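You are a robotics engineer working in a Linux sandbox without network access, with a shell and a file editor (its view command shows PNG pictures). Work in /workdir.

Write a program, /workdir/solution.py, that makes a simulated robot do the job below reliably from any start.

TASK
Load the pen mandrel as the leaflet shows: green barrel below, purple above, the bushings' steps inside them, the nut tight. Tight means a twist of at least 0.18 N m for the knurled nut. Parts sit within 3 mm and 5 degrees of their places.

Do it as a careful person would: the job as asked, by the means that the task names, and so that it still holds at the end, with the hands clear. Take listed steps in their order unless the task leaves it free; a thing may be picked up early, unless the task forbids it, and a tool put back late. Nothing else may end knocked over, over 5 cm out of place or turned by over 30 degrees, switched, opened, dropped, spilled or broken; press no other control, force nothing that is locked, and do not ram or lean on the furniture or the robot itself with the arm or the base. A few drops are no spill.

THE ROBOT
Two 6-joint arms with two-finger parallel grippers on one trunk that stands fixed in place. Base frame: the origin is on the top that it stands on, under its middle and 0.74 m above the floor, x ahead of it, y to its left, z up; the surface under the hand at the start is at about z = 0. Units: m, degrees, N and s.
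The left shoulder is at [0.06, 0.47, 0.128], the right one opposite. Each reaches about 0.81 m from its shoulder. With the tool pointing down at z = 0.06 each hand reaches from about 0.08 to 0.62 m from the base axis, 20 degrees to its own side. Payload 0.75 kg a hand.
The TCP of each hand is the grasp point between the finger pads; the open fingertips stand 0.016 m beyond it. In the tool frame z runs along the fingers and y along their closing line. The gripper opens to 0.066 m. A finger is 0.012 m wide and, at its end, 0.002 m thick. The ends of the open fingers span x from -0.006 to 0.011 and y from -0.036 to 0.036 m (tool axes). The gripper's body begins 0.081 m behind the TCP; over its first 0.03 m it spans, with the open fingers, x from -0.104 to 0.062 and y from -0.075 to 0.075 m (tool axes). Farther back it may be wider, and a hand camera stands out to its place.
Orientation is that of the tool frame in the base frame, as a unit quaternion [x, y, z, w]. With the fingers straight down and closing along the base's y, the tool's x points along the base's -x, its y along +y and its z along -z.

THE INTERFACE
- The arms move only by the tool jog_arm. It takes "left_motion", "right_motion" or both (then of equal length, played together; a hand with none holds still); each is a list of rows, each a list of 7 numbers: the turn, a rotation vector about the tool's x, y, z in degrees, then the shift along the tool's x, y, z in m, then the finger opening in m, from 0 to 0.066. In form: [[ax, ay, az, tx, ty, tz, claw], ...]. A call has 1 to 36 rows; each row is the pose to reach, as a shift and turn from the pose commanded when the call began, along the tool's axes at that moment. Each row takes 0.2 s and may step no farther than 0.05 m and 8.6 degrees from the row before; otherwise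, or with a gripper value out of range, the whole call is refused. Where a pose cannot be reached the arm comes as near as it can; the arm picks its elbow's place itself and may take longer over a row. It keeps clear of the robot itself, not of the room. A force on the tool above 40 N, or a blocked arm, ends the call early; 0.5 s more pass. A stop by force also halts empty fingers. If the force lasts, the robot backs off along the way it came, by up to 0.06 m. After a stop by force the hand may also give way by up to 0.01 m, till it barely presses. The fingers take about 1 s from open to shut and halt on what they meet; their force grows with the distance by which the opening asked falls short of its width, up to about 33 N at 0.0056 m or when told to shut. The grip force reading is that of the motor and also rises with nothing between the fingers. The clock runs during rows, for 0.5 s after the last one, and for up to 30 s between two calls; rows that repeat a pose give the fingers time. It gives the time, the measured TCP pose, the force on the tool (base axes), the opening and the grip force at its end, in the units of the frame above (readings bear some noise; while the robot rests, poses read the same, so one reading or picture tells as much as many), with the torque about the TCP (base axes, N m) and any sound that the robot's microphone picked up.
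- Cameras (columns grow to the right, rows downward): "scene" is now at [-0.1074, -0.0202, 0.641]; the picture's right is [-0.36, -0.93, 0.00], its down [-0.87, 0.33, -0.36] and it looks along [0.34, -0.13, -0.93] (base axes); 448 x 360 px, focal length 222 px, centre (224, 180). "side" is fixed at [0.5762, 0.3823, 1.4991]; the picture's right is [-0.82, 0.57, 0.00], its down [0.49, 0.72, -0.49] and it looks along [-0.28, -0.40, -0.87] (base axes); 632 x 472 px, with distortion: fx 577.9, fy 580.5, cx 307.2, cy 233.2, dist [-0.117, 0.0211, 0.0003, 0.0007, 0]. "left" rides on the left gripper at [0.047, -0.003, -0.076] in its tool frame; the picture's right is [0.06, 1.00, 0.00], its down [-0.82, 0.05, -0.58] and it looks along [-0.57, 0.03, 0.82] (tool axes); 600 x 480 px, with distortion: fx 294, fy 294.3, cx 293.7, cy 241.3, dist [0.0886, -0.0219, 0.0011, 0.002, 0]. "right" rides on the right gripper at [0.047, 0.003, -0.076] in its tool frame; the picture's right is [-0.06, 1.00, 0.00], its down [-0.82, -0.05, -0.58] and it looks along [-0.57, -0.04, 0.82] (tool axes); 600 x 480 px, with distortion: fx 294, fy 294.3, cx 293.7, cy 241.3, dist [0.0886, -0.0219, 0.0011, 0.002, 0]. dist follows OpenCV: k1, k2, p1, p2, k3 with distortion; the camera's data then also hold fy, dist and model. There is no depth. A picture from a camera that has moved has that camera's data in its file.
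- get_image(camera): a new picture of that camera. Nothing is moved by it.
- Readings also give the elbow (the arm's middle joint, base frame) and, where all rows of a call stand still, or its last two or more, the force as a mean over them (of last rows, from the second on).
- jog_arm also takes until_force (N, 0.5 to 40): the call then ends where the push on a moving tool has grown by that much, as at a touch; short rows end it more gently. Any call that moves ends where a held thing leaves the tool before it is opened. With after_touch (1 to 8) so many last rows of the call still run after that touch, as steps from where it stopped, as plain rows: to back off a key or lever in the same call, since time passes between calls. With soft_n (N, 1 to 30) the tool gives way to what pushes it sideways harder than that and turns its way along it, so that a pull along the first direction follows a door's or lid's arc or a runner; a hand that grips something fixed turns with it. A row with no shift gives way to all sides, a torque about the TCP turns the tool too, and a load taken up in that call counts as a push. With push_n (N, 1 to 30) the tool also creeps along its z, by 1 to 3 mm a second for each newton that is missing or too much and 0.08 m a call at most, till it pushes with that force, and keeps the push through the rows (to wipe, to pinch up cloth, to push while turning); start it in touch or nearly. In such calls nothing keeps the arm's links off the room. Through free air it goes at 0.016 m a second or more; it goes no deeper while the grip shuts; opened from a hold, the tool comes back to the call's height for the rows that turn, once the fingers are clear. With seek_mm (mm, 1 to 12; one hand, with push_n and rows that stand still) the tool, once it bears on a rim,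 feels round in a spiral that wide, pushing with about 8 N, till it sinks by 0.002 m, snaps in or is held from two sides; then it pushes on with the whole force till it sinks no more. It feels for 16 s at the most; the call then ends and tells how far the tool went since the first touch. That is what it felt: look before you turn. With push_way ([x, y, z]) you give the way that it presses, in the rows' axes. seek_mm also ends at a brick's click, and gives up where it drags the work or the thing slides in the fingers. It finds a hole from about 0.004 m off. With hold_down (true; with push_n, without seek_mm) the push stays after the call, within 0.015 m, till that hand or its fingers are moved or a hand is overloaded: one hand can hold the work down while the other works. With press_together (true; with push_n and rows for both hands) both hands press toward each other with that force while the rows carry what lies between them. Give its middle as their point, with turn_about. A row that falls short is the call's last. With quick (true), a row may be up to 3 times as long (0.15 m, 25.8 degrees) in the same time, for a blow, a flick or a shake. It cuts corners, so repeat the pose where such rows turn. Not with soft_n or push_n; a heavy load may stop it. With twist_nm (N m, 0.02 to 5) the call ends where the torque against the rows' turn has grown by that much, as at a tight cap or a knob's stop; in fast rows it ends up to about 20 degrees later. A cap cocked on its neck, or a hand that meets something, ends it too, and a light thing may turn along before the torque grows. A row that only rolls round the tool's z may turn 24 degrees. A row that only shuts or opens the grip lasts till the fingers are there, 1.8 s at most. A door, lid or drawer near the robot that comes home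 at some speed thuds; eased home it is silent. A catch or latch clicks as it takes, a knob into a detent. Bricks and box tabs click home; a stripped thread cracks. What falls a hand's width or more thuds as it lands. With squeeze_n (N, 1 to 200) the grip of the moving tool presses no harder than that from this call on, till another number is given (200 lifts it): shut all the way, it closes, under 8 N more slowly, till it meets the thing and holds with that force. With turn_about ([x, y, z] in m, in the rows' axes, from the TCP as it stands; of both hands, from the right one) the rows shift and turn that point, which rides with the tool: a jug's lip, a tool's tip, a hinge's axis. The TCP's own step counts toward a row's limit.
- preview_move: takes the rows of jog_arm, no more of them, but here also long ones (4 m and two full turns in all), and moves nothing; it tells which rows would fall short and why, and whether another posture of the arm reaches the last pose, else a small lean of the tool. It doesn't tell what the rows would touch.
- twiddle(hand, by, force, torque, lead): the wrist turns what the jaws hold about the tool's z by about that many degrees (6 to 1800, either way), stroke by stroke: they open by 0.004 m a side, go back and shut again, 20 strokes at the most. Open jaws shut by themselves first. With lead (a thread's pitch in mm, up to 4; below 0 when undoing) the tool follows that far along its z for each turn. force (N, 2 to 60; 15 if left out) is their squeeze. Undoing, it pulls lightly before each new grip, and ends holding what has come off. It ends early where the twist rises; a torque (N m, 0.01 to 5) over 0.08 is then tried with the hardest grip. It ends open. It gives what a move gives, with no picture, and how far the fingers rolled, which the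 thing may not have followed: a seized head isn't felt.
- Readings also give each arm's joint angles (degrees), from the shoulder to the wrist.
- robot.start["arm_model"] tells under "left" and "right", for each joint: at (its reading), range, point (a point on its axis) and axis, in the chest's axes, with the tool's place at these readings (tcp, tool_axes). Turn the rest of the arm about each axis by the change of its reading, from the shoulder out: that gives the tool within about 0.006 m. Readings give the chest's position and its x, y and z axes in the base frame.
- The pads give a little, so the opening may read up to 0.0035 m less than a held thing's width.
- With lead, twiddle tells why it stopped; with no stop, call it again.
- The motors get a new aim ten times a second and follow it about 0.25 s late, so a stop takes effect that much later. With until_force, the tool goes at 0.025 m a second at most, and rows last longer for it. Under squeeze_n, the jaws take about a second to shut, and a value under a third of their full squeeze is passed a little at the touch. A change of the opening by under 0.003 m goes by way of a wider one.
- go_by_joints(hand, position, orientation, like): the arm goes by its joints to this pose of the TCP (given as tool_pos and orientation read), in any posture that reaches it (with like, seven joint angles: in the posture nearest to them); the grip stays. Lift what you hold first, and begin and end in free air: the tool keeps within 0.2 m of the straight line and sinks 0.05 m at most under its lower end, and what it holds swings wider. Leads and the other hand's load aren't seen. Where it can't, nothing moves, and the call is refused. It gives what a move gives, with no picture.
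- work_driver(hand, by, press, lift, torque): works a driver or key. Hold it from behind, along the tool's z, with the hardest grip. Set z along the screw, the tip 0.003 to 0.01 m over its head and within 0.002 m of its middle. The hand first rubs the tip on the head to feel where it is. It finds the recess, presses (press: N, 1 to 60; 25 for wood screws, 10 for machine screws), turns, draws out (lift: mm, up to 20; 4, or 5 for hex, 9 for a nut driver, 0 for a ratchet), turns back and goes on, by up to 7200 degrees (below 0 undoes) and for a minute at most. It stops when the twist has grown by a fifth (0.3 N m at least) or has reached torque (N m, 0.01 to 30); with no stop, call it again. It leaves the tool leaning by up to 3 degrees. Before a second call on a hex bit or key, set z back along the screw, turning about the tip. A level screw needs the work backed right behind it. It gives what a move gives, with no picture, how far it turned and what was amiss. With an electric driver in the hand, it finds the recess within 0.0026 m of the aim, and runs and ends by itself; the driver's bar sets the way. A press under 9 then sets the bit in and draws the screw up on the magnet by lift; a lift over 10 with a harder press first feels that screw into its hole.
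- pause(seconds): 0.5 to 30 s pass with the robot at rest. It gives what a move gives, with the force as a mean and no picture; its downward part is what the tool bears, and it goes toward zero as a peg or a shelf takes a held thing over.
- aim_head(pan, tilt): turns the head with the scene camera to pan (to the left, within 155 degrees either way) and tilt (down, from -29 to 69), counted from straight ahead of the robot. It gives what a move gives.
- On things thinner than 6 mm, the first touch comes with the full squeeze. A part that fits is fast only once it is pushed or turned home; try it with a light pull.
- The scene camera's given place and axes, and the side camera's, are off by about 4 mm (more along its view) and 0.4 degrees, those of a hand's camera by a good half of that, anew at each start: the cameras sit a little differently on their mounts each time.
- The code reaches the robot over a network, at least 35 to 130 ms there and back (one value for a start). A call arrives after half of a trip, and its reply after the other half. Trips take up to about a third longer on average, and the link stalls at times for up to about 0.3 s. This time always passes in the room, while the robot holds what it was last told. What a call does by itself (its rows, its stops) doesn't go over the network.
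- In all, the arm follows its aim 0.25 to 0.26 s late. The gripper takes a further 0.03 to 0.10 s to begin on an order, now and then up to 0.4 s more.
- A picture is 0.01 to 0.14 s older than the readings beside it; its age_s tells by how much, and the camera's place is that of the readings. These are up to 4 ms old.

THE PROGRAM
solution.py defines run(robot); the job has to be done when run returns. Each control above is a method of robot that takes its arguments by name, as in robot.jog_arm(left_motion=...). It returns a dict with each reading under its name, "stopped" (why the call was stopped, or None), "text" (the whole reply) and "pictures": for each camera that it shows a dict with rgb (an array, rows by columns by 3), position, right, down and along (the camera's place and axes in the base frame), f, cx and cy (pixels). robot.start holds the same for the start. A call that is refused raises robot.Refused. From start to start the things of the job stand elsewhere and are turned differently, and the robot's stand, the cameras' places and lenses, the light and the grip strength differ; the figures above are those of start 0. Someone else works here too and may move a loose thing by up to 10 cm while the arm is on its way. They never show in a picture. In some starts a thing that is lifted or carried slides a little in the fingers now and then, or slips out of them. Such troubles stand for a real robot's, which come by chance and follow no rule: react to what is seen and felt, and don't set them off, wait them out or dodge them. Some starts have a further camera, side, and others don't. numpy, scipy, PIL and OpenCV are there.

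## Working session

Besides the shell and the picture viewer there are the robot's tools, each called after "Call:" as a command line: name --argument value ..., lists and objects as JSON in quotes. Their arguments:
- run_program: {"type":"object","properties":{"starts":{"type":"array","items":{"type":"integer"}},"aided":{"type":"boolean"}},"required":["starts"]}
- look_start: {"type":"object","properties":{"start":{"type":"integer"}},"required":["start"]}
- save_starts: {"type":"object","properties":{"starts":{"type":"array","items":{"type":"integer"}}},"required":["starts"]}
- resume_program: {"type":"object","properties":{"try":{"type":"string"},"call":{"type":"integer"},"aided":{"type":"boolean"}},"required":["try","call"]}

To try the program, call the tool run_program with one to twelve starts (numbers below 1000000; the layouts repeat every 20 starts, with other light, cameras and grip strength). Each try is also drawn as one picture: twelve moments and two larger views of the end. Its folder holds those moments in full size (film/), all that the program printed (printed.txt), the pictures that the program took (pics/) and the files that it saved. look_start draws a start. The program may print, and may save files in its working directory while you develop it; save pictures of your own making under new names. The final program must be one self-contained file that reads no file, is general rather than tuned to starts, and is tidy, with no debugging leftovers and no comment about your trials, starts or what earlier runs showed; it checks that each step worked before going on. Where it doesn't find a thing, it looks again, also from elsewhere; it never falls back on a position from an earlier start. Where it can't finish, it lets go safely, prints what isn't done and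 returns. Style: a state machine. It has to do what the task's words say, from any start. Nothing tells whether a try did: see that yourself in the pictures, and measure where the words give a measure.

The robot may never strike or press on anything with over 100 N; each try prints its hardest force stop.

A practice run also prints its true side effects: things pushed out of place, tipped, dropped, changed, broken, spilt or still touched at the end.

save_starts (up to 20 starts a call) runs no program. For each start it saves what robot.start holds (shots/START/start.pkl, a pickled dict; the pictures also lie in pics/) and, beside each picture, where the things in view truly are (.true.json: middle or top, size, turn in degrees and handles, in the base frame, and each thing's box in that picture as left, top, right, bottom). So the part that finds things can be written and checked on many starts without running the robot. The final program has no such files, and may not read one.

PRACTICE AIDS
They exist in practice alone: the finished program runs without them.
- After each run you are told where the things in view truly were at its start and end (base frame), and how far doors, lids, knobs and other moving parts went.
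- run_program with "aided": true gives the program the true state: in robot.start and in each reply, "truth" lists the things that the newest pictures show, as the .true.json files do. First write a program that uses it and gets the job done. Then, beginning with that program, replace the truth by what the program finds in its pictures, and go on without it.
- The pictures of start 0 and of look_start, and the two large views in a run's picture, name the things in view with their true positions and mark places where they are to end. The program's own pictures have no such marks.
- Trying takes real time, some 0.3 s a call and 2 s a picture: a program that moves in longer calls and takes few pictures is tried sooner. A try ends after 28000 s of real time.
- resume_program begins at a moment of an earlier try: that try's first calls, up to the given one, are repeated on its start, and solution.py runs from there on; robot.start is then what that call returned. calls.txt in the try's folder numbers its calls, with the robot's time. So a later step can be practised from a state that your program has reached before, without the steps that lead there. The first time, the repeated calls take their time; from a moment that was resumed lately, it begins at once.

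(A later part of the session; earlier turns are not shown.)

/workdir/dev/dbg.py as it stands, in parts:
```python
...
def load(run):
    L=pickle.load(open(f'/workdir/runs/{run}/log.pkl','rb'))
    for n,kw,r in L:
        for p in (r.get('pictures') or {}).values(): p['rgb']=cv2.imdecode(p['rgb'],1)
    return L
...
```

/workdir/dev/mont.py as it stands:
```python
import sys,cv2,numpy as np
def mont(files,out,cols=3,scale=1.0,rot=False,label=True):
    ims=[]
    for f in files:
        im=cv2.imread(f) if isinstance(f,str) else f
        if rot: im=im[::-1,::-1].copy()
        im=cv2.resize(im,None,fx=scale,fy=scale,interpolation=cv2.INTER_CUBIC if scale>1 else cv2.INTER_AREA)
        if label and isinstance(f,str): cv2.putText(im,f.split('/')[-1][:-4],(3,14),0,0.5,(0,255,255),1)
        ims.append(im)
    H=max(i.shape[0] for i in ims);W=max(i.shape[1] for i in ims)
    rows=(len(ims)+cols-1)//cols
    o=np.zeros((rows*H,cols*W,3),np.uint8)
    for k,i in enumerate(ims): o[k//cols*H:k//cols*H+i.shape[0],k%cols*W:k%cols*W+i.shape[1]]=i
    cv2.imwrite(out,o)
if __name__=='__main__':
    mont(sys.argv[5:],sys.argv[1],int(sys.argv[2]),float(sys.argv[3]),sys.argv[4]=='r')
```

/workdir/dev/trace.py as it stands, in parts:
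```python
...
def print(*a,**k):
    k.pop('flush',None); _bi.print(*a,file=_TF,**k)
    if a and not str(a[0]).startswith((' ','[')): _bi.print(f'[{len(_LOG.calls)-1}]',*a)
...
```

```bash
cd /workdir && cat src/g_job.py | head -330
```

```text
# ---------------------------------------------------------------- the job

OVER_TIP = 0.038        # how high fingers and parts pass over the rod's tip
UPRIGHT_DEPTH = 0.075   # how far below the tip the upright hand may go
LEAN = 47               # the lean at which the hand passes beside the rod
LEANING_DEPTH = 0.119   # how far below the tip the leaning hand may go
PADS = np.array([3, 0, 7]) * MM
OPEN = 0.045
FULL_GRIP, RUNNING_GRIP, LIGHT_GRIP = 200, 15, 4
STROKE = 288            # how far one stroke turns the nut
SEATING_TORQUE = 0.1
TIGHT_TORQUE = 0.28     # the 0.18 N m that the nut needs, and the wrist's friction that shows in the reading
PATIENCE = 5            # how many troubles one part may give


class Job:
    """The state machine. Each state is a method that returns the next one."""

    def __init__(self, robot):
        self.robot, self.arm = robot, Arm(robot)
        self.scene = None
        self.loose = []         # the parts that are still on the board
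        self.part = None        # the loose part that is wanted next
        self.hold = None        # the tool's axes for taking it, and the point of the pads that is to meet it
        self.tip = None         # the rod's tip, as the hand camera last showed it from above
        self.placed = None      # the part that is on the rod but not yet on its seat
        self.strokes = 0        # how often the nut has been gripped and turned
        self.tight = False
        self.troubles = [0] * (len(ORDER) + 1)

    # What is known

    @property
    def loaded(self):
        return self.scene.loaded if self.scene else 0

    @property
    def kind(self):
        return ORDER[self.loaded]

    @property
    def yaw(self):
        """The hand's heading at the rod."""
        return self.arm.outward(self.scene.foot)

    @property
    def seat(self):
        """The part that is wanted next, as it is to sit on the rod."""
        return self.scene.seats()[self.loaded]

    def held(self):
        return self.arm.held.out_of(*self.arm.pose)

    def held_lean(self):
        """The hand's lean at which the held part is upright."""
        along, _, down = self.arm.held.axis
        return np.degrees(np.arctan2(-along, -down))

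    def is_threaded(self):
        foot = self.held().foot
        return apart(foot, self.scene.foot) < 8 * MM and foot[2] < self.scene.tip[2] - 3 * MM

    def clearance(self, pose, but=None):
        """The gap between the hand at this pose and the things on the board."""
        solids = [*self.scene.stand()[1:], *self.scene.stack(),
                  *(part.likeliest for part in self.loose if part is not but)]
        balls = [[*(solid.foot + solid.axis * height), solid.body.radius] for solid in solids
                 for height in np.arange(solid.body.length - 5 * MM, 0, -8 * MM)]
        balls += [[*(self.scene.foot + heading(yaw) * (DISC.radius - 0.011) + 0.011 * UP), 0.011]
                  for yaw in range(0, 360, 10)]
        return self.arm.gap(pose, np.array(balls))

    def is_free(self, pose):
        return not self.arm.held and all(self.clearance(step) > 0.025 for step in self.arm.path([pose], 0.02))

    # Moving

    def route(self, pose):
        """The poses that lead up, over the rod's tip and down to this one."""
        arm = self.arm
        hanging = max(arm.held.foot[2] if arm.held else 0.0, 0.016)
        height = self.scene.tip[2] + OVER_TIP + hanging
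        ends = []
        for position, axes in (arm.pose, pose):
            out = position - arm.shoulder
            over = arm.shoulder + heading(bearing(out)) * np.clip(np.hypot(*out[:2]), 0.17, 0.4)
            clear = position + (over - position) * [0.3, 0.3, 0]
            ends.append([(at_height(position, max(position[2], 0.05)), axes),
                         (at_height(clear, max(position[2], 0.12)), axes), (at_height(over, height), axes)])
        return [*ends[0], *reversed(ends[1]), pose]

    def go(self, pose, direct=False):
        if not self.arm.move(*([pose] if direct else self.route(pose))):
            raise Trouble("the hand did not get where it was sent")

    def over_rod(self, turn_by=0, back=0.0):
        yaw = self.yaw + turn_by
        hanging = max(self.arm.held.foot[2] if self.arm.held else 0.0, 0.016)
        return self.scene.tip + (OVER_TIP + hanging) * UP - heading(yaw) * back, tool_axes(yaw)

    def beside_rod(self, height=0.16):
        return at_height(self.scene.foot - heading(self.yaw) * 0.05, height), tool_axes(self.yaw, LEAN)

    def carrying(self, foot, lean=None):
        """The pose that holds the part's foot at this point; the part is upright unless a lean is given."""
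        axes = tool_axes(self.yaw, self.held_lean() if lean is None else lean)
        return foot - axes @ self.arm.held.foot, axes

    def down_to(self, foot):
        """Lowers the held part till its foot is at this point or it bears on something. Gives what is left."""
        for _ in range(2):
            if self.arm.move(self.carrying(foot), pace=0.005, until_force=18):
                break
        return self.held().foot[2] - foot[2]

    def feel_in(self, spread):
        """Rubs the held part round on what it bears on, till it sinks in."""
        self.arm.stay(2, push_n=8, seek_mm=spread, push_way=(-UP @ self.arm.axes).tolist())
        self.arm.lag = np.zeros(6)

    def lean_to(self, lean):
        """Swings the hand about the held part, which stays on the rod and turns between the pads."""
        arm, held = self.arm, self.arm.held
        grip = (PADS - held.foot) @ held.axis
        pads, centre = held.foot + grip * held.axis, self.tip - 0.05 * UP
        self.down_to(centre - grip * UP)
        arm.stay(3, squeeze_n=LIGHT_GRIP)
        slack = np.degrees(2 * (held.body.bore - SHAFT.radius) / held.body.length) * np.sign(lean - self.held_lean())
        leans = np.linspace(self.held_lean(), lean + slack, int(abs(lean - self.held_lean()) / 3) + 3)
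        for part in np.array_split([*leans[1:], lean + slack / 2, lean], 3):
            if not arm.follow([(centre - tool_axes(self.yaw, to) @ pads, tool_axes(self.yaw, to)) for to in part]):
                raise Trouble("the hand could not lean over")
        arm.stay(3, squeeze_n=FULL_GRIP)
        axes = tool_axes(self.yaw, lean)
        arm.held = Solid(held.body, centre - grip * UP).into(centre - axes @ pads, axes)

    def let_go(self):
        """Opens the fingers and takes the hand off the rod."""
        arm = self.arm
        arm.held = None
        arm.grip(OPEN)
        if angle(arm.axes[:, 2], -UP) > LEAN - 10:
            self.go(self.beside_rod(arm.position[2] + 0.015), direct=True)
        else:
            self.go((at_height(arm.position, self.over_rod()[0][2]), arm.axes), direct=True)

    # Looking

    def look(self):
        picture = self.arm.picture()
        picture.balance(self.scene.board_points())
        return picture

    def board_views(self, swing=0, height=0.17):
        """Poses from which the hand camera looks over the board, two on either side of the mandrel."""
        scene = self.scene
        across = scene.yaw + 90 * np.sign((scene.board - self.arm.shoulder) @ heading(scene.yaw + 90))
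        for along in (0.19, 0.12, -0.12, -0.19):
            point = scene.board + heading(across + 90) * along - heading(across) * 0.005
            yield at_height(point, height), tool_axes(across + swing)

    def tour(self, poses):
        """Pictures from those of the poses that can be reached."""
        if not self.arm.held:
            self.arm.claw = self.arm.WIDE
        for pose in poses:
            if self.clearance(pose) > 0.01 and self.arm.in_reach(*self.route(pose)):
                self.go(pose, direct=self.is_free(pose))
                yield self.look()

    def sight_rod(self, picture, hidden_by=()):
        """Lays the stand and what is on it over the picture. Gives the twist about the tip that this takes."""
        scene = self.scene
        stand = scene.stand_edges(picture.eye, hidden_by)
        edges = np.vstack([stand, *scene.stack_edges(picture.eye, hidden_by)])
        ways = np.vstack([shifts_along(*np.diag([2, 2, 0.7]) * MM), turns_about(*np.diag([0.5, 0.5, 0.01]))])
        start = climb(lambda trials, width: picture.support(moved(edges, trials @ ways, scene.tip), width),
                      np.full(6, 1.2), (4, 3, 2.5, 2, 1.5, 1.2, 1))
        by = refine(picture, edges, scene.tip, ways, start)
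        fit = max(picture.agreement(moved(rows, by, scene.tip)) for rows in (stand, edges))
        if fit < 0.45 or np.linalg.norm(by[3:]) > 6 * MM:
            raise Moved("the mandrel is not where it was")
        return by

    def view_stack(self):
        """A picture of the mandrel from the side, with its camera placed by the stand."""
        pose = self.beside_rod(max(0.16, self.seat.foot[2] - 0.04))
        self.go(pose, direct=angle(self.arm.axes[:, 2], pose[1][:, 2]) < 10)
        picture = self.look()
        by = self.sight_rod(picture)
        back = turn(-by[:3])
        picture.eye = self.scene.tip + back @ (picture.eye - self.scene.tip - by[3:])
        picture.axes = back @ picture.axes
        return picture

    def rise(self, picture):
        """How far the part that is wanted next sits above its seat; None if it isn't on the rod."""
        solid = self.seat
        edges = outline(self.kind, solid, picture.eye, [self.scene.stand()[2]])
        play = solid.body.bore - SHAFT.radius
        trials = np.array([[*(heading(self.yaw + 90)[:2] * side), lift] for side in np.linspace(-play, play, 9)
                           for lift in np.arange(-4, 16, 0.25) * MM])
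        level = np.abs(edges[:, 5]) < 0.5
        merit = sum(picture.support(shifted(edges[which], trials)) for which in (level, ~level)) / 2
        return trials[merit.argmax(), 2] if merit.max() > 0.35 else None

    # The states that find things

    def find_mandrel(self):
        """Finds the board and the stand with the head's camera."""
        for head in (None, (-40, 65), (-70, 60), (0, 60), (-30, 45), (30, 60)):
            if head:
                self.robot.aim_head(pan=head[0], tilt=head[1])
            scene = find_scene(Picture(self.robot.get_image(camera="scene")["pictures"]["scene"]))
            if scene:
                scene.loaded, self.scene = self.loaded, scene
                return self.survey
        raise Moved("the mandrel is not to be seen")

    def survey(self):
        """Corrects the arm's readings against pictures of the stand and the board, and finds the parts in them."""
        arm, pictures = self.arm, []
        fingers = arm.held or arm.find_fingers(arm.picture())
        for picture in self.tour([self.over_rod(), self.over_rod(80), self.over_rod(-70, 0.02), self.beside_rod(),
                                  *self.board_views()]):
            if not fingers:
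                fingers = arm.find_fingers(arm.picture())
                arm.place(picture, arm.errors)
            pictures.append(picture)
            doubt = 2 if len(pictures) == 1 else 1
            align(picture, self.scene.edges, doubt * np.repeat([np.radians(1.5), 4 * MM], 3))
            calibrate(arm, self.scene, pictures)
        fits = [picture.agreement(self.scene.edges(picture.eye)) for picture in pictures]
        if not fingers or len(fits) < 3 or np.median(fits) < 0.55:
            raise Moved("the pictures do not agree with the arm's readings")
        self.tip = self.scene.tip
        self.loose = find_parts(pictures, self.scene, set(ORDER[self.loaded:]))
        return self.carry if arm.held else self.take_stock if any(self.troubles) else self.choose

    def search(self):
        """Looks over the board anew, each time also from elsewhere, for the parts that are still loose."""
        swing = (135, 90, -90, 45, -45)[self.troubles[self.loaded] % 5]
        pictures = list(self.tour([self.over_rod(-70, 0.02), self.over_rod(80), *self.board_views(),
                                   *reversed(list(self.board_views(swing, 0.2)))]))
        self.loose = find_parts(pictures, self.scene, set(ORDER[self.loaded:]))
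        return self.choose

    def pick_out(self):
        parts = [part for kind, part in assign(self.loose, ORDER[self.loaded:]) if kind is self.kind]
        if not parts:
            raise Trouble(f"the {self.kind.name} is not to be seen")
        return min(parts, key=lambda part: apart(part.likeliest.foot, self.arm.shoulder))

    def choose(self):
        self.part = self.pick_out()
        return self.approach

    # The states that fetch a part

    def grasp(self, lift=0.0):
        solid, (axes, pads) = self.part.solid[self.kind], self.hold
        away = UP + 0.08 * heading(self.arm.outward(solid.foot))
        dip = 6 * MM * abs(axes[2, 0])
        return solid.foot + solid.axis * (self.kind.grip + dip) + lift * away - axes @ pads, axes

    def choose_hold(self):
        """Finds a hold that is in reach, and as upright, as full and as clear of everything as may be."""
        outward = self.arm.outward(self.part.solid[self.kind].foot)
        holds = [(swing, lean, 0) for swing in range(-90, 91, 10) for lean in (0, -8, -16)]
        holds += [(swing, lean, edge) for swing in range(-9, 10, 3) for lean in (0, -16) for edge in (0, 2, 3.5, 5)]
        options = []
        for swing, lean, edge in dict.fromkeys(holds):
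            pads = PADS * [self.kind is not NUT, 1, 1] + [edge * MM, 0, 0]
            self.hold = tool_axes(outward + swing, lean), pads
            gap = min(self.clearance(self.grasp(lift), self.part) for lift in (0, 0.05, 0.12))
            if gap > 4 * MM:
                options.append((abs(swing) / 8 + abs(lean) / 4 + edge + max(0.0, 0.015 - gap) / MM, self.hold))
        options.sort(key=lambda option: option[0])
        for margin in (3 * MM, MM) if self.troubles[self.loaded] else (MM,):
            for _, self.hold in options:
                position, axes = self.grasp()
                if self.arm.in_reach(*self.route((position - heading(outward) * margin, axes))):
                    return
        raise Trouble(f"the {self.kind.name} is out of reach")

    def approach(self):
        """Goes over the part and makes sure of it from close by."""
        part = self.part
        self.arm.claw = OPEN
        self.choose_hold()
        self.go(self.grasp(0.05))
        picture = self.look()
        close = {kind: locate(picture, kind, solid, 9 * MM) for kind, solid in part.solid.items()}
        if max(merit for _, merit in close.values()) < 0.45:
            raise Trouble(f"the {self.kind.name} is not where it was")
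        for kind, (solid, merit) in close.items():
            part.solid[kind], part.merit[kind] = solid, (2 * part.merit[kind] + merit) / 3
        return self.pick_up if self.pick_out() is part else self.choose

    def pick_up(self):
        arm, part, kind = self.arm, self.part, self.kind
        arm.move(self.grasp(0.012), pace=0.008)
        part.solid[kind], merit = locate(self.look(), kind, part.solid[kind], 5 * MM)
        if merit < 0.4:
            raise Trouble(f"the {kind.name} is not where it was")
        if arm.settle(self.grasp(), within=1 * MM, tries=8) > 4.5 * MM:
            raise Trouble(f"the fingers do not get round the {kind.name}")
        arm.ease()
        arm.grip(0.0, squeeze_n=FULL_GRIP)
        if abs(arm.opening + 0.5 * MM - 2 * kind.body.radius) > 3.5 * MM:
            raise Trouble(f"the {kind.name} is not between the fingers")
        arm.held = part.solid[kind].into(*arm.pose)
        arm.held.foot[1] = arm.held.axis[1] = 0
        self.loose.remove(part)
        arm.move(raised(arm.pose, 0.02), pace=0.005)
        return self.carry

    def carry(self):
        """Takes the part over the rod, and measures there where both of them are."""
        arm = self.arm
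        self.go(self.carrying(self.scene.tip + OVER_TIP * UP, max(self.held_lean(), 0)))
        picture = self.look()
        solid, merit = locate_held(picture, self.held(), arm.axes, arm.position + arm.axes @ PADS)
        if merit < 0.4:
            raise Trouble(f"the {self.kind.name} is not to be seen in the fingers")
        arm.held = solid.into(*arm.pose)
        self.tip = self.scene.tip + self.sight_rod(picture, [solid])[3:] * [1, 1, 0]
        return self.start_nut if self.kind is NUT else self.thread
```

```bash
cd /workdir && cat src/g_job.py | tail -n +331
```

```text
    # The states that load it

    def set_on_tip(self, depth, slack):
        """Lowers the held part over the rod's tip by depth, and feels for the bore if it is short by over slack."""
        over = self.carrying(self.tip + 4 * MM * UP)
        self.arm.move(raised(over, 0.015), over, pace=0.012)
        self.arm.settle(over)
        if self.down_to(self.tip - depth * UP) > slack:
            self.feel_in(4)
            if apart(self.held().foot, self.tip) < 5 * MM:
                self.tip = at_height(self.held().foot, self.tip[2])

    def thread(self):
        """Slips the part over the rod's tip."""
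        self.set_on_tip(7 * MM, 3.5 * MM)
        if not self.is_threaded():
            raise Trouble(f"the {self.kind.name} does not go on the rod")
        return self.lower

    def lower(self):
        """Slides the part down to its seat, or as near to it as the hand may go, and lets go."""
        arm = self.arm
        seat = at_height(self.tip, self.seat.foot[2])
        depth = UPRIGHT_DEPTH
        if self.carrying(seat)[0][2] < self.tip[2] - depth - 0.01:
            self.lean_to(LEAN)
            depth = LEANING_DEPTH
        short = max(0.0, self.tip[2] - depth - self.carrying(seat)[0][2])
        if self.kind in (GREEN, PURPLE):
            self.down_to(seat + (STEP + 4 * MM) * UP)
            arm.settle(self.carrying(seat + (STEP + 4 * MM) * UP), within=0.5 * MM)
        if self.down_to(seat + (short + 1 * MM) * UP) > 2.8 * MM and self.kind.sunk:
            self.feel_in(3)
        self.let_go()
        return self.check

    def check(self):
        """Looks from the side whether the part has reached its seat."""
        rise = self.rise(self.view_stack())
        if rise is None:
            raise Trouble(f"the {self.kind.name} is not on the rod")
        self.placed = Solid(self.kind.body, at_height(self.tip, self.seat.foot[2] + rise))
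        if rise > 2.5 * MM or (self.kind is NUT and not self.tight):
            return self.reseat
        self.scene.loaded += 1
        return self.choose if self.loaded < len(ORDER) else self.finish

    def reseat(self):
        """Takes hold again of a part that is not home, and works it down."""
        arm = self.arm
        self.troubles[self.loaded] += 1
        if self.troubles[self.loaded] > PATIENCE:
            raise Trouble(f"the {self.kind.name} does not go down to its seat")
        if self.kind is NUT:
            self.tight = False
            self.go(self.at_nut(0))
            return self.run_down
        axes = tool_axes(self.yaw, LEAN)
        pose = self.placed.middle - axes @ PADS, axes
        self.go((pose[0] - heading(self.yaw) * 0.035, axes), direct=True)
        arm.move(pose, pace=0.01)
        arm.settle(pose)
        arm.grip(0.0, squeeze_n=FULL_GRIP)
        arm.held = self.placed.into(*pose)
        self.feel_in(3)
        self.let_go()
        return self.check

    # The states that screw the nut on

    def at_nut(self, swing, ahead=0.0):
        yaw = self.yaw + swing
        return self.placed.foot + 0.019 * UP + ahead * heading(yaw), tool_axes(yaw)

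    def take_nut(self, squeeze, ahead=0.0):
        """Winds the wrist back, centres the hand on the nut by pictures from two sides, and grips it."""
        arm, nut = self.arm, self.placed
        self.strokes += 1
        if self.strokes > 18:
            raise Trouble("the nut does not get tight")
        arm.move(self.at_nut(-20))
        for swing in (60, 150):
            arm.move(self.at_nut(swing))
            arm.settle(self.at_nut(swing), tries=2)
            seen, merit = locate(self.look(), NUT, nut, 6 * MM)
            if merit < 0.4:
                raise Trouble("the nut is not on the rod's tip")
            closing = heading(self.yaw + swing + 90)
            nut.foot = nut.foot + closing * ((seen.foot - nut.foot) @ closing)
        arm.settle(self.at_nut(150, ahead), within=0.4 * MM)
        arm.grip(0.0, squeeze_n=squeeze)
        if abs(arm.opening + 2 * MM - 2 * NUT.body.radius) > 4 * MM:
            raise Trouble("the nut is not between the fingers")

    def start_nut(self):
        """Sets the nut on the rod's tip and gives it its first turn."""
        arm = self.arm
        self.set_on_tip(3 * MM, 2.7 * MM)
        position, axes = arm.pose
        spins = turn(-np.radians(np.arange(5, 121, 5))[:, None] * UP)
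        arm.follow([(self.tip + spin @ (position - self.tip), spin @ axes) for spin in spins])
        self.placed, arm.held = Solid(NUT.body, self.tip - 2 * MM * UP), None
        arm.grip(OPEN)
        return self.run_down

    def run_down(self):
        """Turns the nut by one stroke, with a grip that slips before the stand would turn."""
        arm, nut = self.arm, self.placed
        self.take_nut(RUNNING_GRIP)
        free = arm.roll(STROKE, 36, twist_nm=SEATING_TORQUE)
        arm.grip(OPEN)
        lowest = self.seat.foot[2] - 2 * MM
        nut.foot[2] = max(lowest, nut.foot[2] - free * THREAD_PITCH * STROKE / 360)
        return self.run_down if free and nut.foot[2] > lowest else self.tighten

    def tighten(self):
        """Turns the nut slowly with the hardest grip, till the wrist feels the twist that makes it tight."""
        arm = self.arm
        self.take_nut(FULL_GRIP, PADS[0])
        torques = []
        while len(torques) < 12 and not self.tight:
            arm.roll(2, 2)
            torques.append(arm.torque[2])
            self.tight = sum(torque > TIGHT_TORQUE for torque in torques) > 1
        arm.grip(OPEN)
        if not self.tight:
            return self.tighten if max(torques) > 1.5 * SEATING_TORQUE else self.run_down
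        self.scene.foot = self.scene.foot + (self.placed.foot - self.tip) * [1, 1, 0]
        self.tip = at_height(self.placed.foot, self.tip[2])
        self.let_go()
        return self.check

    def finish(self):
        self.go(self.over_rod(0, 0.1))
        return self.report

    def report(self):
        if self.loaded < len(ORDER):
            print("Not done:", ", ".join(kind.name for kind in ORDER[self.loaded:]))
        return None

    # The states that deal with troubles

    def after(self, trouble):
        """The state that follows a trouble."""
        print(trouble)
        self.troubles[self.loaded] += 1
        if isinstance(trouble, Lost):
            self.arm.held = None
        if self.troubles[self.loaded] > PATIENCE:
            return self.give_up if self.troubles[self.loaded] < PATIENCE + 4 else self.report
        return self.back_off if isinstance(trouble, Moved) else self.recover

    def get_clear(self):
        """Lets go of a part that is on the rod, and lifts the hand."""
        arm = self.arm
        if not arm.held or self.is_threaded():
            arm.held = None
            arm.grip(OPEN)
        if self.scene:
            arm.move(*self.route(arm.pose)[:3], pace=0.02)

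    def recover(self):
        self.get_clear()
        return self.carry if self.arm.held else self.take_stock

    def back_off(self):
        """Takes the arm out of the head's view, to find the mandrel anew."""
        self.get_clear()
        self.arm.move((at_height(self.arm.shoulder + heading(0) * 0.3, 0.32), tool_axes(0)))
        return self.find_mandrel

    def take_stock(self):
        """Looks whether the part that was wanted last is on the rod."""
        if self.loaded == len(ORDER):
            return self.finish
        return self.search if self.rise(self.view_stack()) is None else self.check

    def give_up(self):
        """Leaves a held part on the rod or where it was taken from, and lifts the hand."""
        arm = self.arm
        if arm.held and not self.is_threaded():
            self.go(self.grasp(0.03))
            arm.move(self.grasp(), pace=0.005, until_force=15)
            arm.held = None
        self.get_clear()
        return self.report


def run(robot):
    job = Job(robot)
    state = job.find_mandrel
    while state:
        try:
            state = state()
        except (Trouble, robot.Refused) as trouble:
            state = job.after(trouble)
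```

```bash
cd /workdir && ls runs | tail -30 && cat dev/stats.py dev/nut.py dev/ed.py && cat /tmp/tail.py && cat dev/build.py
```

```text
014_start26
014_start28
015_start29
015_start31
015_start33
015_start35
016_start40
016_start41
016_start42
016_start43
016_start44
016_start45
016_start46
016_start47
016_start48
016_start50
016_start52
016_start54
017_start0
017_start1
017_start2
017_start49
017_start51
017_start53
017_start55
017_start57
017_start59
017_start60
017_start61
017_start62
import sys,re,glob,numpy as np
num=lambda s:[float(x) for x in re.findall(r'-?\d+\.?\d*(?:e-?\d+)?',s)]
for d in sorted(glob.glob(f'/workdir/runs/{sys.argv[1]}_start*')):
    H=[];R=[];Z=[];F=[];Lc=[];st='';cal='';rod=[]
    for l in open(d+'/trace.txt'):
        m=re.match(r'\[\d+\] t=\S+ (\w+) ?(.*)',l)
        if m:
            st=m[1]
            if st in('feel_in','reseat','recover','back_off','search','give_up'): F.append(st+':'+m[2][:7])
        if l.startswith('      held'): v=num(l); H.append((v[0],np.hypot(v[1],v[3]),abs(v[6]-v[4])))
        if l.startswith('      rise') and 'None' not in l: Z.append(num(l)[-1])
        if l.startswith('      rod'): v=num(l); rod.append((np.linalg.norm(v[3:6]),v[6]))
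        if l.startswith('      locate') and st in('pick_up','run_down','tighten'): Lc.append((st=='pick_up',num(l)[0]))
        if l.startswith('      cal'): cal=num(l.split(']')[0])
    H=np.array(H or [[0,0,0]]);rod=np.array(rod or [[0,0]])
    print(d[-3:],'cal %.2f'%np.median(cal or [0]),'held q%.2f slide%.1f tip%.0f'%(H[:,0].min(),H[:,1].max(),H[:,2].max()),'rod %.1f q%.2f'%(rod[:,0].max(),rod[:,1].min()),
      'loc %.2f nut %.2f'%(min([q for p,q in Lc if p] or [0]),min([q for p,q in Lc if not p] or [0])),'rise %.1f..%.1f'%(min(Z or [9]),max(Z or [9])),' '.join(F))
import sys,re,glob
for d in sorted(glob.glob(f'/workdir/runs/{sys.argv[1]}_start*')):
    out=[];
    for l in open(d+'/trace.txt'):
        m=re.search(r"\('k', [^)]*\], (-?\d+)\.0, \d+\)",l); s=re.search(r"\('m', [^)]*\], (-?\d+)\.0, \d+\)",l)
        rel=(int(m[1])-int(s[1]))%360 if m and s else None
        if re.search(r'\] t=.* (run_down|tighten|finish)',l): out.append('|'+l.split()[2][0].upper())
        elif 'took' in l: out.append(f'@{rel}')
        elif 'back' in l and rel is not None: out.append(f'@{rel}')
        elif 'rolled' in l: w=l.split(); out.append(('' if w[1]=='True' else '!')+w[4].replace('0.','.'))
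        elif 'rise knurled' in l: out.append('rise '+l.split()[-1])
    s=' '.join(out); print(d[-11:],s.count('|R'),s[s.rfind('|R',0,s.find('|T')):])
def sub(path,a,b,n=1):
    s=open(path).read(); assert s.count(a)>=1,(path,a); assert n!=1 or s.count(a)==1,(path,a,s.count(a)); open(path,'w').write(s.replace(a,b))
def between(path,a,b,new):
    s=open(path).read(); i=s.index(a); j=s.index(b,i); open(path,'w').write(s[:i]+new+s[j:])
A,B,C,D,E,F,G=['/workdir/src/'+n+'.py' for n in 'a_geometry b_things c_picture d_arm e_scene f_parts g_job'.split()]
T='/workdir/dev/trace.py'

import os
_START=int(os.getcwd().split('start')[-1]) if 'start' in os.getcwd() else 0
_ONCE=set()
def _once(name,cond,act):
    f=getattr(Job,name)
    def g(job,*a,**k):
        if (name,act) not in _ONCE and cond(job):
            _ONCE.add((name,act)); print('  TEST',name); return act(job,f)
        return f(job,*a,**k)
    setattr(Job,name,g)
def _mv(job,f): raise Moved('test: moved')
def _belief(job,f):
    for so in job.part.solid.values(): so.foot=so.foot+[0.,.03,0]
    return f(job)
def _stuck(job,f):
    A=job.arm; job.lean_to(LEAN); seat=at_height(job.tip,job.seat.foot[2]); job.down_to(seat+.012*UP)
    A.move(job.carrying(seat+.011*UP+heading(job.yaw+90)*.006)); A.move(job.carrying(seat+.005*UP+heading(job.yaw+90)*.006),pace=.003); job.let_go(); return job.check
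def _give(job,f): job.troubles[job.loaded]=PATIENCE; raise Trouble('test: give up')
def _nutmiss(job,f): job.tip=job.tip+heading(job.yaw)*.0035; return f(job)
def _nuttrouble(job,f): raise Trouble('test: nut')
if _START==60:
    _once('choose',lambda j:j.loaded==4,_mv); _once('thread',lambda j:j.loaded==6,_mv)
    _once('run_down',lambda j:j.strokes==3,_mv)
if _START==61:
    _once('approach',lambda j:j.loaded==4,_belief); _once('lower',lambda j:j.loaded==2,_stuck); _once('lower',lambda j:j.loaded==4,lambda j,f:_stuck(j,f))
    _once('start_nut',lambda j:True,_nutmiss); _once('run_down',lambda j:j.strokes==2,_nuttrouble)
if _START==62: _once('thread',lambda j:j.loaded==2,_give)
import sys,glob
src=''.join(open(f).read() for f in sorted(glob.glob('/workdir/src/*.py')))
mode=sys.argv[1] if len(sys.argv)>1 else 'dev'
if mode!='final':
    src+=open('/workdir/dev/logwrap.py').read()+open('/workdir/dev/trace.py').read()
    if mode!='dev': src+=f"\n_RESUME=('/workdir/runs/{mode}/log.pkl',{int(sys.argv[2])})\n"
open('/workdir/solution.py','w').write(src)
compile(src,'solution.py','exec'); print(len(src.splitlines()),'lines')
```

```bash
cd /workdir && cat dev/trace.py dev/logwrap.py dev/calls.py && python dev/nut.py 017 | head -60
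```

```text
# ---- dev tracing
import time as _time, functools as _ft
np.set_printoptions(precision=4, suppress=True, linewidth=200)
_N=[0]
import builtins as _bi
_TF=open('trace.txt','w',buffering=1)
def print(*a,**k):
    k.pop('flush',None); _bi.print(*a,file=_TF,**k)
    if a and not str(a[0]).startswith((' ','[')): _bi.print(f'[{len(_LOG.calls)-1}]',*a)
def _ov(name,pic,sets,around=None,half=110,sc=2):
    im=cv2.resize((255*(pic.rgb[...,::-1]/255.)**.75).astype(np.uint8),None,fx=sc,fy=sc,interpolation=cv2.INTER_CUBIC)
    for edges,col in zip(sets,[(0,0,255),(0,255,255),(255,255,0)]):
        uv=pic.project(edges[:,:3]); ok=pic.shows(uv)
        for u in (uv[ok]+.5)*sc-.5: cv2.circle(im,(int(round(u[0]*16)),int(round(u[1]*16))),13,col,-1,cv2.LINE_AA,4)
    if around is not None:
        c=(np.clip(pic.project(around),half,pic.size-half)*sc).astype(int); h=half*sc
        im=im[c[1]-h:c[1]+h,c[0]-h:c[0]+h]
    im=im[::-1,::-1].copy(); _N[0]+=1
    cv2.putText(im,f'{_N[0]} c{len(_LOG.calls)-1} {name}',(3,16),0,.55,(255,255,255),2)
    cv2.imwrite(f'ov{_N[0]:03d}_{name.split()[0]}.jpg',im,[1,92])
def _wrap(owner,name,after,before=None):
    f=owner[name] if isinstance(owner,dict) else getattr(owner,name,None)
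    if f is None: return
    @_ft.wraps(f)
    def g(*a,**k):
        if before: before(*a,**k)
        r=f(*a,**k)
        if after: after(r,*a,**k)
        return r
    if isinstance(owner,dict): owner[name]=g
    else: setattr(owner,name,g)
def _truth(job):
    for n,kw,r in reversed(_LOG.calls):
        if r.get('truth'):
            st=[t for t in r['truth'] if t['name']=='mandrel stand']
            if not st: return
            c=np.array(st[0]['centre'])
            o=[f"{t['name']} {((np.array(t['centre'])-c)[:2]*1e3).round().tolist()} z{t.get('foot_top_z')} t{t.get('tilt')}" for t in r['truth'] if np.linalg.norm((np.array(t['centre'])-c)[:2])<.03 and 'board' not in t['name'] and 'stand' not in t['name']]
            print('      truth:',c[:2],'yaw',st[0]['yaw'],'; '.join(o)); return
def _state(name):
    def before(job,*a,**k):
        print(f"[{len(_LOG.calls)-1}] t={getattr(job.arm,'reply',{}).get('time')} {name}", ORDER[job.loaded].name if job.loaded<8 else '',flush=True)
    _wrap(Job,name,None,before)
for _n in 'find_mandrel survey search choose approach pick_up carry thread lower check reseat screw finish lean_to feel_in back_off take_stock get_clear let_go refind recover give_up put_down lay_aside confirm tighten start_nut run_down'.split(): _state(_n)
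def _call(r,arm,control,**k):
    rep=arm.reply
    x=[a for a in rep['text'].split('\n') if not a.startswith(('stops so','time','left_','right_','chest','head','right joints','left joints'))]
    opts={a:b for a,b in k.items() if a not in('right_motion','push_way')}
    if x or opts or not r: print(f'   [{len(_LOG.calls)-1}]',opts,'p',arm.position,'f',rep['right_ft_force'],'tz',rep['right_ft_torque'][2],'w',arm.opening,x or '')
_wrap(Arm,'call',_call)
_wrap(Arm,'settle',lambda r,arm,pose,**k: print('      settle',r<.003,(twist(*arm.pose,*pose)*([57.3]*3+[1e3]*3)).round(1)))
def _loc(r,pic,kind,solid,reach):
    print(f'      locate {kind.name} {r[1]:.2f} by',((r[0].foot-solid.foot)*1e3).round(1))
    if r[1]>.5 or reach<.007: _ov(f'loc {kind.name} {r[1]:.2f}',pic,[outline(kind,r[0],pic.eye)],r[0].middle)
_wrap(globals(),'locate',_loc)
def _held(r,pic,solid,axes,pads):
    print(f'      held {r[1]:.2f} foot by',((r[0].foot-solid.foot)@axes*1e3).round(1),'axis',np.degrees(solid.axis@axes)[:2].round(1),'->',np.degrees(r[0].axis@axes)[:2].round(1))
    _ov(f'held {r[1]:.2f}',pic,[r[0].edges(pic.eye)],r[0].middle)
_wrap(globals(),'locate_held',_held)
def _rod(by,job,pic,hidden_by=()):
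    e=moved(job.scene.stand_edges(pic.eye,hidden_by),by,job.scene.tip)
    print('      rod',(by*([57.3]*3+[1e3]*3)).round(1),'agr %.2f'%pic.agreement(e)); _truth(job)
    if hidden_by: _ov('rod',pic,[e],job.scene.tip)
_wrap(Job,'sight_rod',_rod)
def _rise(r,job,pic):
    print('      rise',job.kind.name,None if r is None else round(r*1e3,1))
    so=job.seat
    _ov('rise',pic,[shifted(so.edges(pic.eye),[0,0,r or 0]),job.scene.stand_edges(pic.eye,[so])],so.middle)
_wrap(Job,'rise',_rise)
def _found(r,pics,scene,kinds):
    print('      scene',scene)
    for p in r: print('      ',p.likeliest.foot,{k.name:round(float(m),2) for k,m in p.merit.items()})
_wrap(globals(),'find_parts',_found)
_wrap(globals(),'calibrate',lambda _,arm,sc,pics: print('      cal',np.round([p.agreement(sc.edges(p.eye)) for p in pics],2),np.degrees(arm.errors[:5]).round(1)))
_wrap(Job,'down_to',lambda r,job,foot,**k: print('      down_to %.4f left %.1f'%(foot[2],r*1e3)))
def _hold(r,job):
    A=job.arm; R,pads=job.hold; f=job.part.solid[job.kind].foot
    print('      hold swing %.0f lean %.0f edge %.1f'%(bearing(-R[:,0])-A.outward(f),np.degrees(np.arcsin(-R[2,0])),pads[0]*1e3-3))
_wrap(Job,'choose_hold',_hold)
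def _grip(r,A,claw,**k):
    if claw==0: print('      r_read %.4f'%apart(A.reading[1]+A.reading[2]@PADS,A.shoulder),np.degrees(A.reading[0]).round(1))
_wrap(Arm,'grip',_grip)
def _tr(job):
    for n,kw,r in reversed(_LOG.calls):
        if r.get('truth'): return [(t['name'][:1],t['centre'],t.get('yaw'),t.get('tilt')) for t in r['truth'] if t['name'] in('mandrel stand','knurled nut')]
_wrap(Job,'take_nut',lambda r,job,*a: print('      took',job.placed.foot,_tr(job)))
_wrap(Arm,'roll',lambda r,A,by,rows,**k: print('      rolled',r,'j7 %.0f'%np.degrees(A.reading[0][5]),A.torque[2],A.opening))


# ---- dev logging
import pickle as _pickle
class _Log:
    def __init__(s, robot, replay=None):
        s._r = robot; s.Refused = robot.Refused; s.start = robot.start; s.calls = []; s.replay = replay or []
        if replay: s.start = replay.pop(0)[2]
        s.calls.append(('start', {}, s._pack(s.start)))
    @staticmethod
    def _pack(r):
        r = dict(r)
        if r.get('pictures'):
            r['pictures'] = {c: dict(p, rgb=cv2.imencode('.png', p['rgb'])[1]) for c, p in r['pictures'].items() if c in ('right', 'scene')}
        return r
    def __getattr__(s, name):
        def call(**kw):
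            if s.replay:
                n, _, r = s.replay.pop(0)
                assert n == name, (n, name)
            else:
                try: r = getattr(s._r, name)(**kw)
                except s.Refused as e:
                    s.calls.append((name, kw, dict(refused=str(e)))); raise
            s.calls.append((name, kw, s._pack(r)))
            if 'refused' in r: raise s.Refused(r['refused'])
            return r
        return call
def _load(path):
    L = _pickle.load(open(path, 'rb'))
    for n, kw, r in L:
        for p in (r.get('pictures') or {}).values(): p['rgb'] = cv2.imdecode(p['rgb'], 1)
    return L
_run = run
_LOG = None
def run(robot):
    global _LOG
    _LOG = _Log(robot, _load(_RESUME[0])[:_RESUME[1] + 1] if _RESUME else None)
    try: _run(_LOG)
    finally: _pickle.dump(_LOG.calls, open('log.pkl', 'wb'))
_RESUME = None
from dbg import *
L=load(sys.argv[1])
for k in range(int(sys.argv[2]),min(len(L),int(sys.argv[3]))):
    n,kw,r=L[k]
    x=[a for a in r.get('text','').split('\n') if not a.startswith(('time','left_','right_','chest','head','right joints','left joints'))]
    print(k,n,len(kw.get('right_motion',[])),{a:b for a,b in kw.items() if a!='right_motion'},r.get('time',''),r.get('right_tool_pos',''),r.get('right_joint angles',''),r.get('right_ft_force',''),r.get('right_ft_torque',''),x if n!='get_image' else '')
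/017_start0 7 |R @18 !-.09 |T @134 .19 .21 .21 .25 .25 .27 .32 .34 rise 1.0 |F
/017_start1 7 |R @15 !-.16 |T @140 .2 .18 .19 .22 .26 .24 .27 .2 .17 .13 .13 .09 |T @130 .26 .32 .31 rise 1.2 |F
/017_start2 7 |R @15 !-.11 |T @138 .21 .2 .24 .26 .22 .18 .16 .1 .1 .08 -.01 -.02 |T @131 .27 .28 .33 .32 rise 0.8 |F
017_start49 7 |R @27 !-.1 |T @149 .2 .18 .19 .2 .2 .23 .17 .2 .26 .22 .24 .14 |T @135 .23 .28 .3 .22 .3 rise 0.0 |F
017_start51 7 |R @18 !-.12 |T @142 .16 .21 .23 .19 .19 .22 .24 .23 .22 .18 .18 .13 |T @129 .23 .29 .27 .31 rise 1.0 |F
017_start53 7 |R @15 !-.14 |T @138 .16 .18 .17 .16 .11 .07 .04 .0 -.01 .14 .21 .2 |T @136 .17 .19 .17 .25 .2 .19 .14 .14 .06 .06 .05 .02 |T @129 .21 .2 .26 .29 .31 rise 1.0 |F
017_start55 7 |R @16 !-.12 |T @144 .18 .14 .11 .1 .1 .02 .08 .11 .19 .19 .2 .22 |T @137 .14 .22 .22 .22 .23 .14 .13 .12 .13 .1 .09 .02 |T @132 .21 .29 .27 .27 .22 .24 .24 .2 .2 .15 .16 .12 |T @126 .25 .32 .35 rise 0.0 |F
017_start57 7 |R @14 !-.13 |T @137 .19 .19 .2 .18 .22 .29 .24 .26 .28 .3 rise 0.0 |F
017_start59 7 |R @16 !-.1 |T @142 .17 .19 .19 .23 .2 .16 .2 .1 .07 -.03 .05 .11 |T @134 .22 .25 .22 .27 .28 .31 .32 rise 1.0 |F
017_start60 7 |R @16 !-.16 |T @139 .19 .18 .19 .14 .13 .12 .08 .08 .06 .0 .02 .11 |T @135 .21 .18 .24 .17 .2 .19 .17 .18 .11 .06 .09 .02 |T @129 .22 .26 .27 .26 .29 .3 rise 1.0 |F
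017_start61 2 |R @138 .05
017_start62 0 
```

```bash
cd /workdir && python dev/stats.py 016; python dev/stats.py 017; for d in runs/016_start* runs/017_start*; do echo -n "$d: "; awk '/\] t=.* (thread|start_nut) /{f=1} f&&/down_to/{printf "%s ", $NF; f=0}' $d/trace.txt; echo; done
```

```text
t40 cal 0.85 held q0.70 slide1.4 tip3 rod 2.0 q0.61 loc 0.59 nut 0.59 rise -0.8..1.0 feel_in:black s feel_in:upper e
t41 cal 0.88 held q0.73 slide4.2 tip3 rod 2.6 q0.60 loc 0.61 nut 0.58 rise -0.5..1.0 feel_in:black s feel_in:purple 
t42 cal 0.83 held q0.60 slide0.7 tip1 rod 2.1 q0.59 loc 0.52 nut 0.56 rise -0.5..1.2 
t43 cal 0.82 held q0.68 slide0.8 tip3 rod 2.6 q0.58 loc 0.56 nut 0.54 rise -0.8..1.2 feel_in:black s
t44 cal 0.88 held q0.73 slide0.9 tip2 rod 1.7 q0.64 loc 0.57 nut 0.59 rise -0.5..1.2 feel_in:lower e
t45 cal 0.85 held q0.71 slide2.2 tip4 rod 1.9 q0.60 loc 0.59 nut 0.56 rise -0.5..1.0 feel_in:double 
t46 cal 0.77 held q0.65 slide1.2 tip3 rod 2.6 q0.64 loc 0.53 nut 0.53 rise -0.5..1.2 feel_in:black s feel_in:lower e recover:upper e search:upper e
t47 cal 0.86 held q0.71 slide0.9 tip1 rod 2.5 q0.67 loc 0.60 nut 0.57 rise -0.5..1.0 
t48 cal 0.83 held q0.66 slide3.2 tip2 rod 2.4 q0.63 loc 0.54 nut 0.56 rise -0.5..1.0 feel_in:double 
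t50 cal 0.81 held q0.70 slide2.8 tip3 rod 2.2 q0.64 loc 0.52 nut 0.55 rise -0.5..1.5 feel_in:upper e
t52 cal 0.82 held q0.66 slide1.9 tip2 rod 2.6 q0.62 loc 0.51 nut 0.58 rise -0.5..1.2 recover:lower e search:lower e feel_in:lower e recover:lower e feel_in:upper e
t54 cal 0.86 held q0.66 slide0.6 tip1 rod 2.1 q0.63 loc 0.59 nut 0.58 rise -0.2..1.2 feel_in:purple  feel_in:upper e
rt0 cal 0.90 held q0.66 slide2.4 tip3 rod 2.3 q0.70 loc 0.59 nut 0.58 rise -0.5..1.0 feel_in:upper e
rt1 cal 0.83 held q0.69 slide0.8 tip1 rod 2.9 q0.64 loc 0.54 nut 0.59 rise -0.8..1.2 feel_in:green b feel_in:upper e
rt2 cal 0.85 held q0.64 slide3.4 tip2 rod 2.0 q0.66 loc 0.58 nut 0.58 rise -0.5..1.2 feel_in:lower e feel_in:double  feel_in:purple 
t49 cal 0.71 held q0.68 slide4.6 tip2 rod 2.7 q0.63 loc 0.57 nut 0.56 rise -0.5..1.2 feel_in:black s recover:upper e search:upper e feel_in:knurled
t51 cal 0.86 held q0.73 slide2.0 tip2 rod 2.3 q0.61 loc 0.61 nut 0.59 rise -0.5..6.8 feel_in:purple  reseat:purple  feel_in:purple 
t53 cal 0.69 held q0.69 slide1.6 tip2 rod 2.1 q0.67 loc 0.55 nut 0.57 rise -0.2..1.2 
t55 cal 0.86 held q0.69 slide4.0 tip1 rod 2.4 q0.65 loc 0.56 nut 0.58 rise -0.5..1.5 recover:lower e search:lower e feel_in:lower e
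t57 cal 0.80 held q0.70 slide2.2 tip3 rod 1.7 q0.54 loc 0.52 nut 0.56 rise -0.5..1.5 
t59 cal 0.85 held q0.67 slide2.2 tip3 rod 1.9 q0.57 loc 0.54 nut 0.60 rise -0.5..1.0 feel_in:green b feel_in:upper e
t60 cal 0.82 held q0.67 slide2.7 tip3 rod 2.2 q0.72 loc 0.54 nut 0.59 rise -0.5..4.0 back_off:purple  search:purple  back_off:black s back_off:knurled reseat:knurled
t61 cal 0.86 held q0.74 slide2.7 tip5 rod 2.3 q0.56 loc 0.64 nut 0.16 rise -0.2..7.0 reseat:green b feel_in:green b recover:purple  search:purple  reseat:purple  feel_in:purple  feel_in:knurled recover:knurled search:knurled recover:knurled search:knurled recover:knurled search:knurled recover:knurled search:knurled recover:knurled search:knurled give_up:knurled
t62 cal 0.85 held q0.75 slide1.5 tip2 rod 1.1 q0.77 loc 0.58 nut 0.00 rise 0.0..1.2 give_up:green b give_up:green b
runs/016_start40: 8.3 -0.7 -1.5 0.0 -2.0 4.6 0.7 3.0 
runs/016_start41: 6.0 -1.8 -0.0 1.0 0.7 0.2 0.4 1.7 
runs/016_start42: 1.0 -0.2 0.0 -1.3 -1.1 -0.2 -1.5 1.1 
runs/016_start43: 7.0 -0.7 0.7 -0.6 0.6 -0.3 2.7 1.9 
runs/016_start44: -2.1 3.6 -0.7 -0.1 1.4 0.4 0.2 1.5 
runs/016_start45: 1.5 -1.5 -0.1 6.8 -0.3 2.0 -1.0 1.8 
runs/016_start46: 5.6 5.8 -1.0 1.6 -1.4 0.5 3.0 2.8 
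runs/016_start47: -0.5 0.6 -0.3 1.1 -0.0 2.0 -0.2 1.6 
runs/016_start48: -1.4 0.1 -1.7 6.5 1.2 -0.4 -1.1 0.8 
runs/016_start50: -0.1 -0.2 0.3 -0.8 -0.2 -1.5 -2.0 2.3 
runs/016_start52: 0.4 7.7 -0.1 0.7 -0.2 4.4 -0.6 1.7 
runs/016_start54: -1.5 -0.9 -0.2 1.5 -0.3 5.9 1.0 1.9 
runs/017_start0: 1.1 0.2 -1.3 -0.7 -0.2 -0.8 -0.9 2.2 
runs/017_start1: 1.1 -0.2 0.4 -0.5 -0.8 -0.2 -0.9 0.7 
runs/017_start2: 1.7 6.5 0.2 8.5 1.0 0.2 -0.5 1.3 
runs/017_start49: 9.0 -0.6 -1.0 -0.4 -0.3 -1.0 -1.4 4.2 
runs/017_start51: -0.2 -0.3 -0.6 0.9 -1.0 0.1 0.6 1.8 
runs/017_start53: -2.3 -0.3 -0.2 -1.0 -0.6 0.7 -0.9 1.5 
runs/017_start55: 1.8 6.2 -0.6 -2.1 0.6 -0.5 2.1 1.6 
runs/017_start57: 1.8 -0.3 1.5 -0.4 0.9 1.7 -0.4 1.4 
runs/017_start59: -0.1 -0.7 -0.5 0.8 -0.5 0.2 1.8 1.8 
runs/017_start60: -1.0 -0.1 0.5 0.1 -1.4 0.8 -0.1 1.8 
runs/017_start61: 1.5 0.8 0.0 0.1 -0.1 0.8 0.0 3.3 1.1 
runs/017_start62: 0.6 -0.2 
```

```bash
cd /workdir && grep -n -A14 "TEST thread" runs/017_start62/trace.txt | cut -c1-260; cd dev; python - <<'E'
from dbg import *
L=load('017_start62')
for k,(n,kw,r) in enumerate(L):
    if 'left the tool' in str(r.get('stopped')): print(k)
print(len(L))
E
python calls.py 017_start62 120 175 | cut -c1-250
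```

```text
99:  TEST thread
100-test: give up
101-[116] t=196.0 give_up green barrel
102-the part left the fingers
103-[117] t=203.2 give_up green barrel
104-[117] t=203.2 get_clear green barrel
105-Not done: green barrel, double bushing, purple barrel, upper end bushing, black spacer, knurled nut
117
120
```

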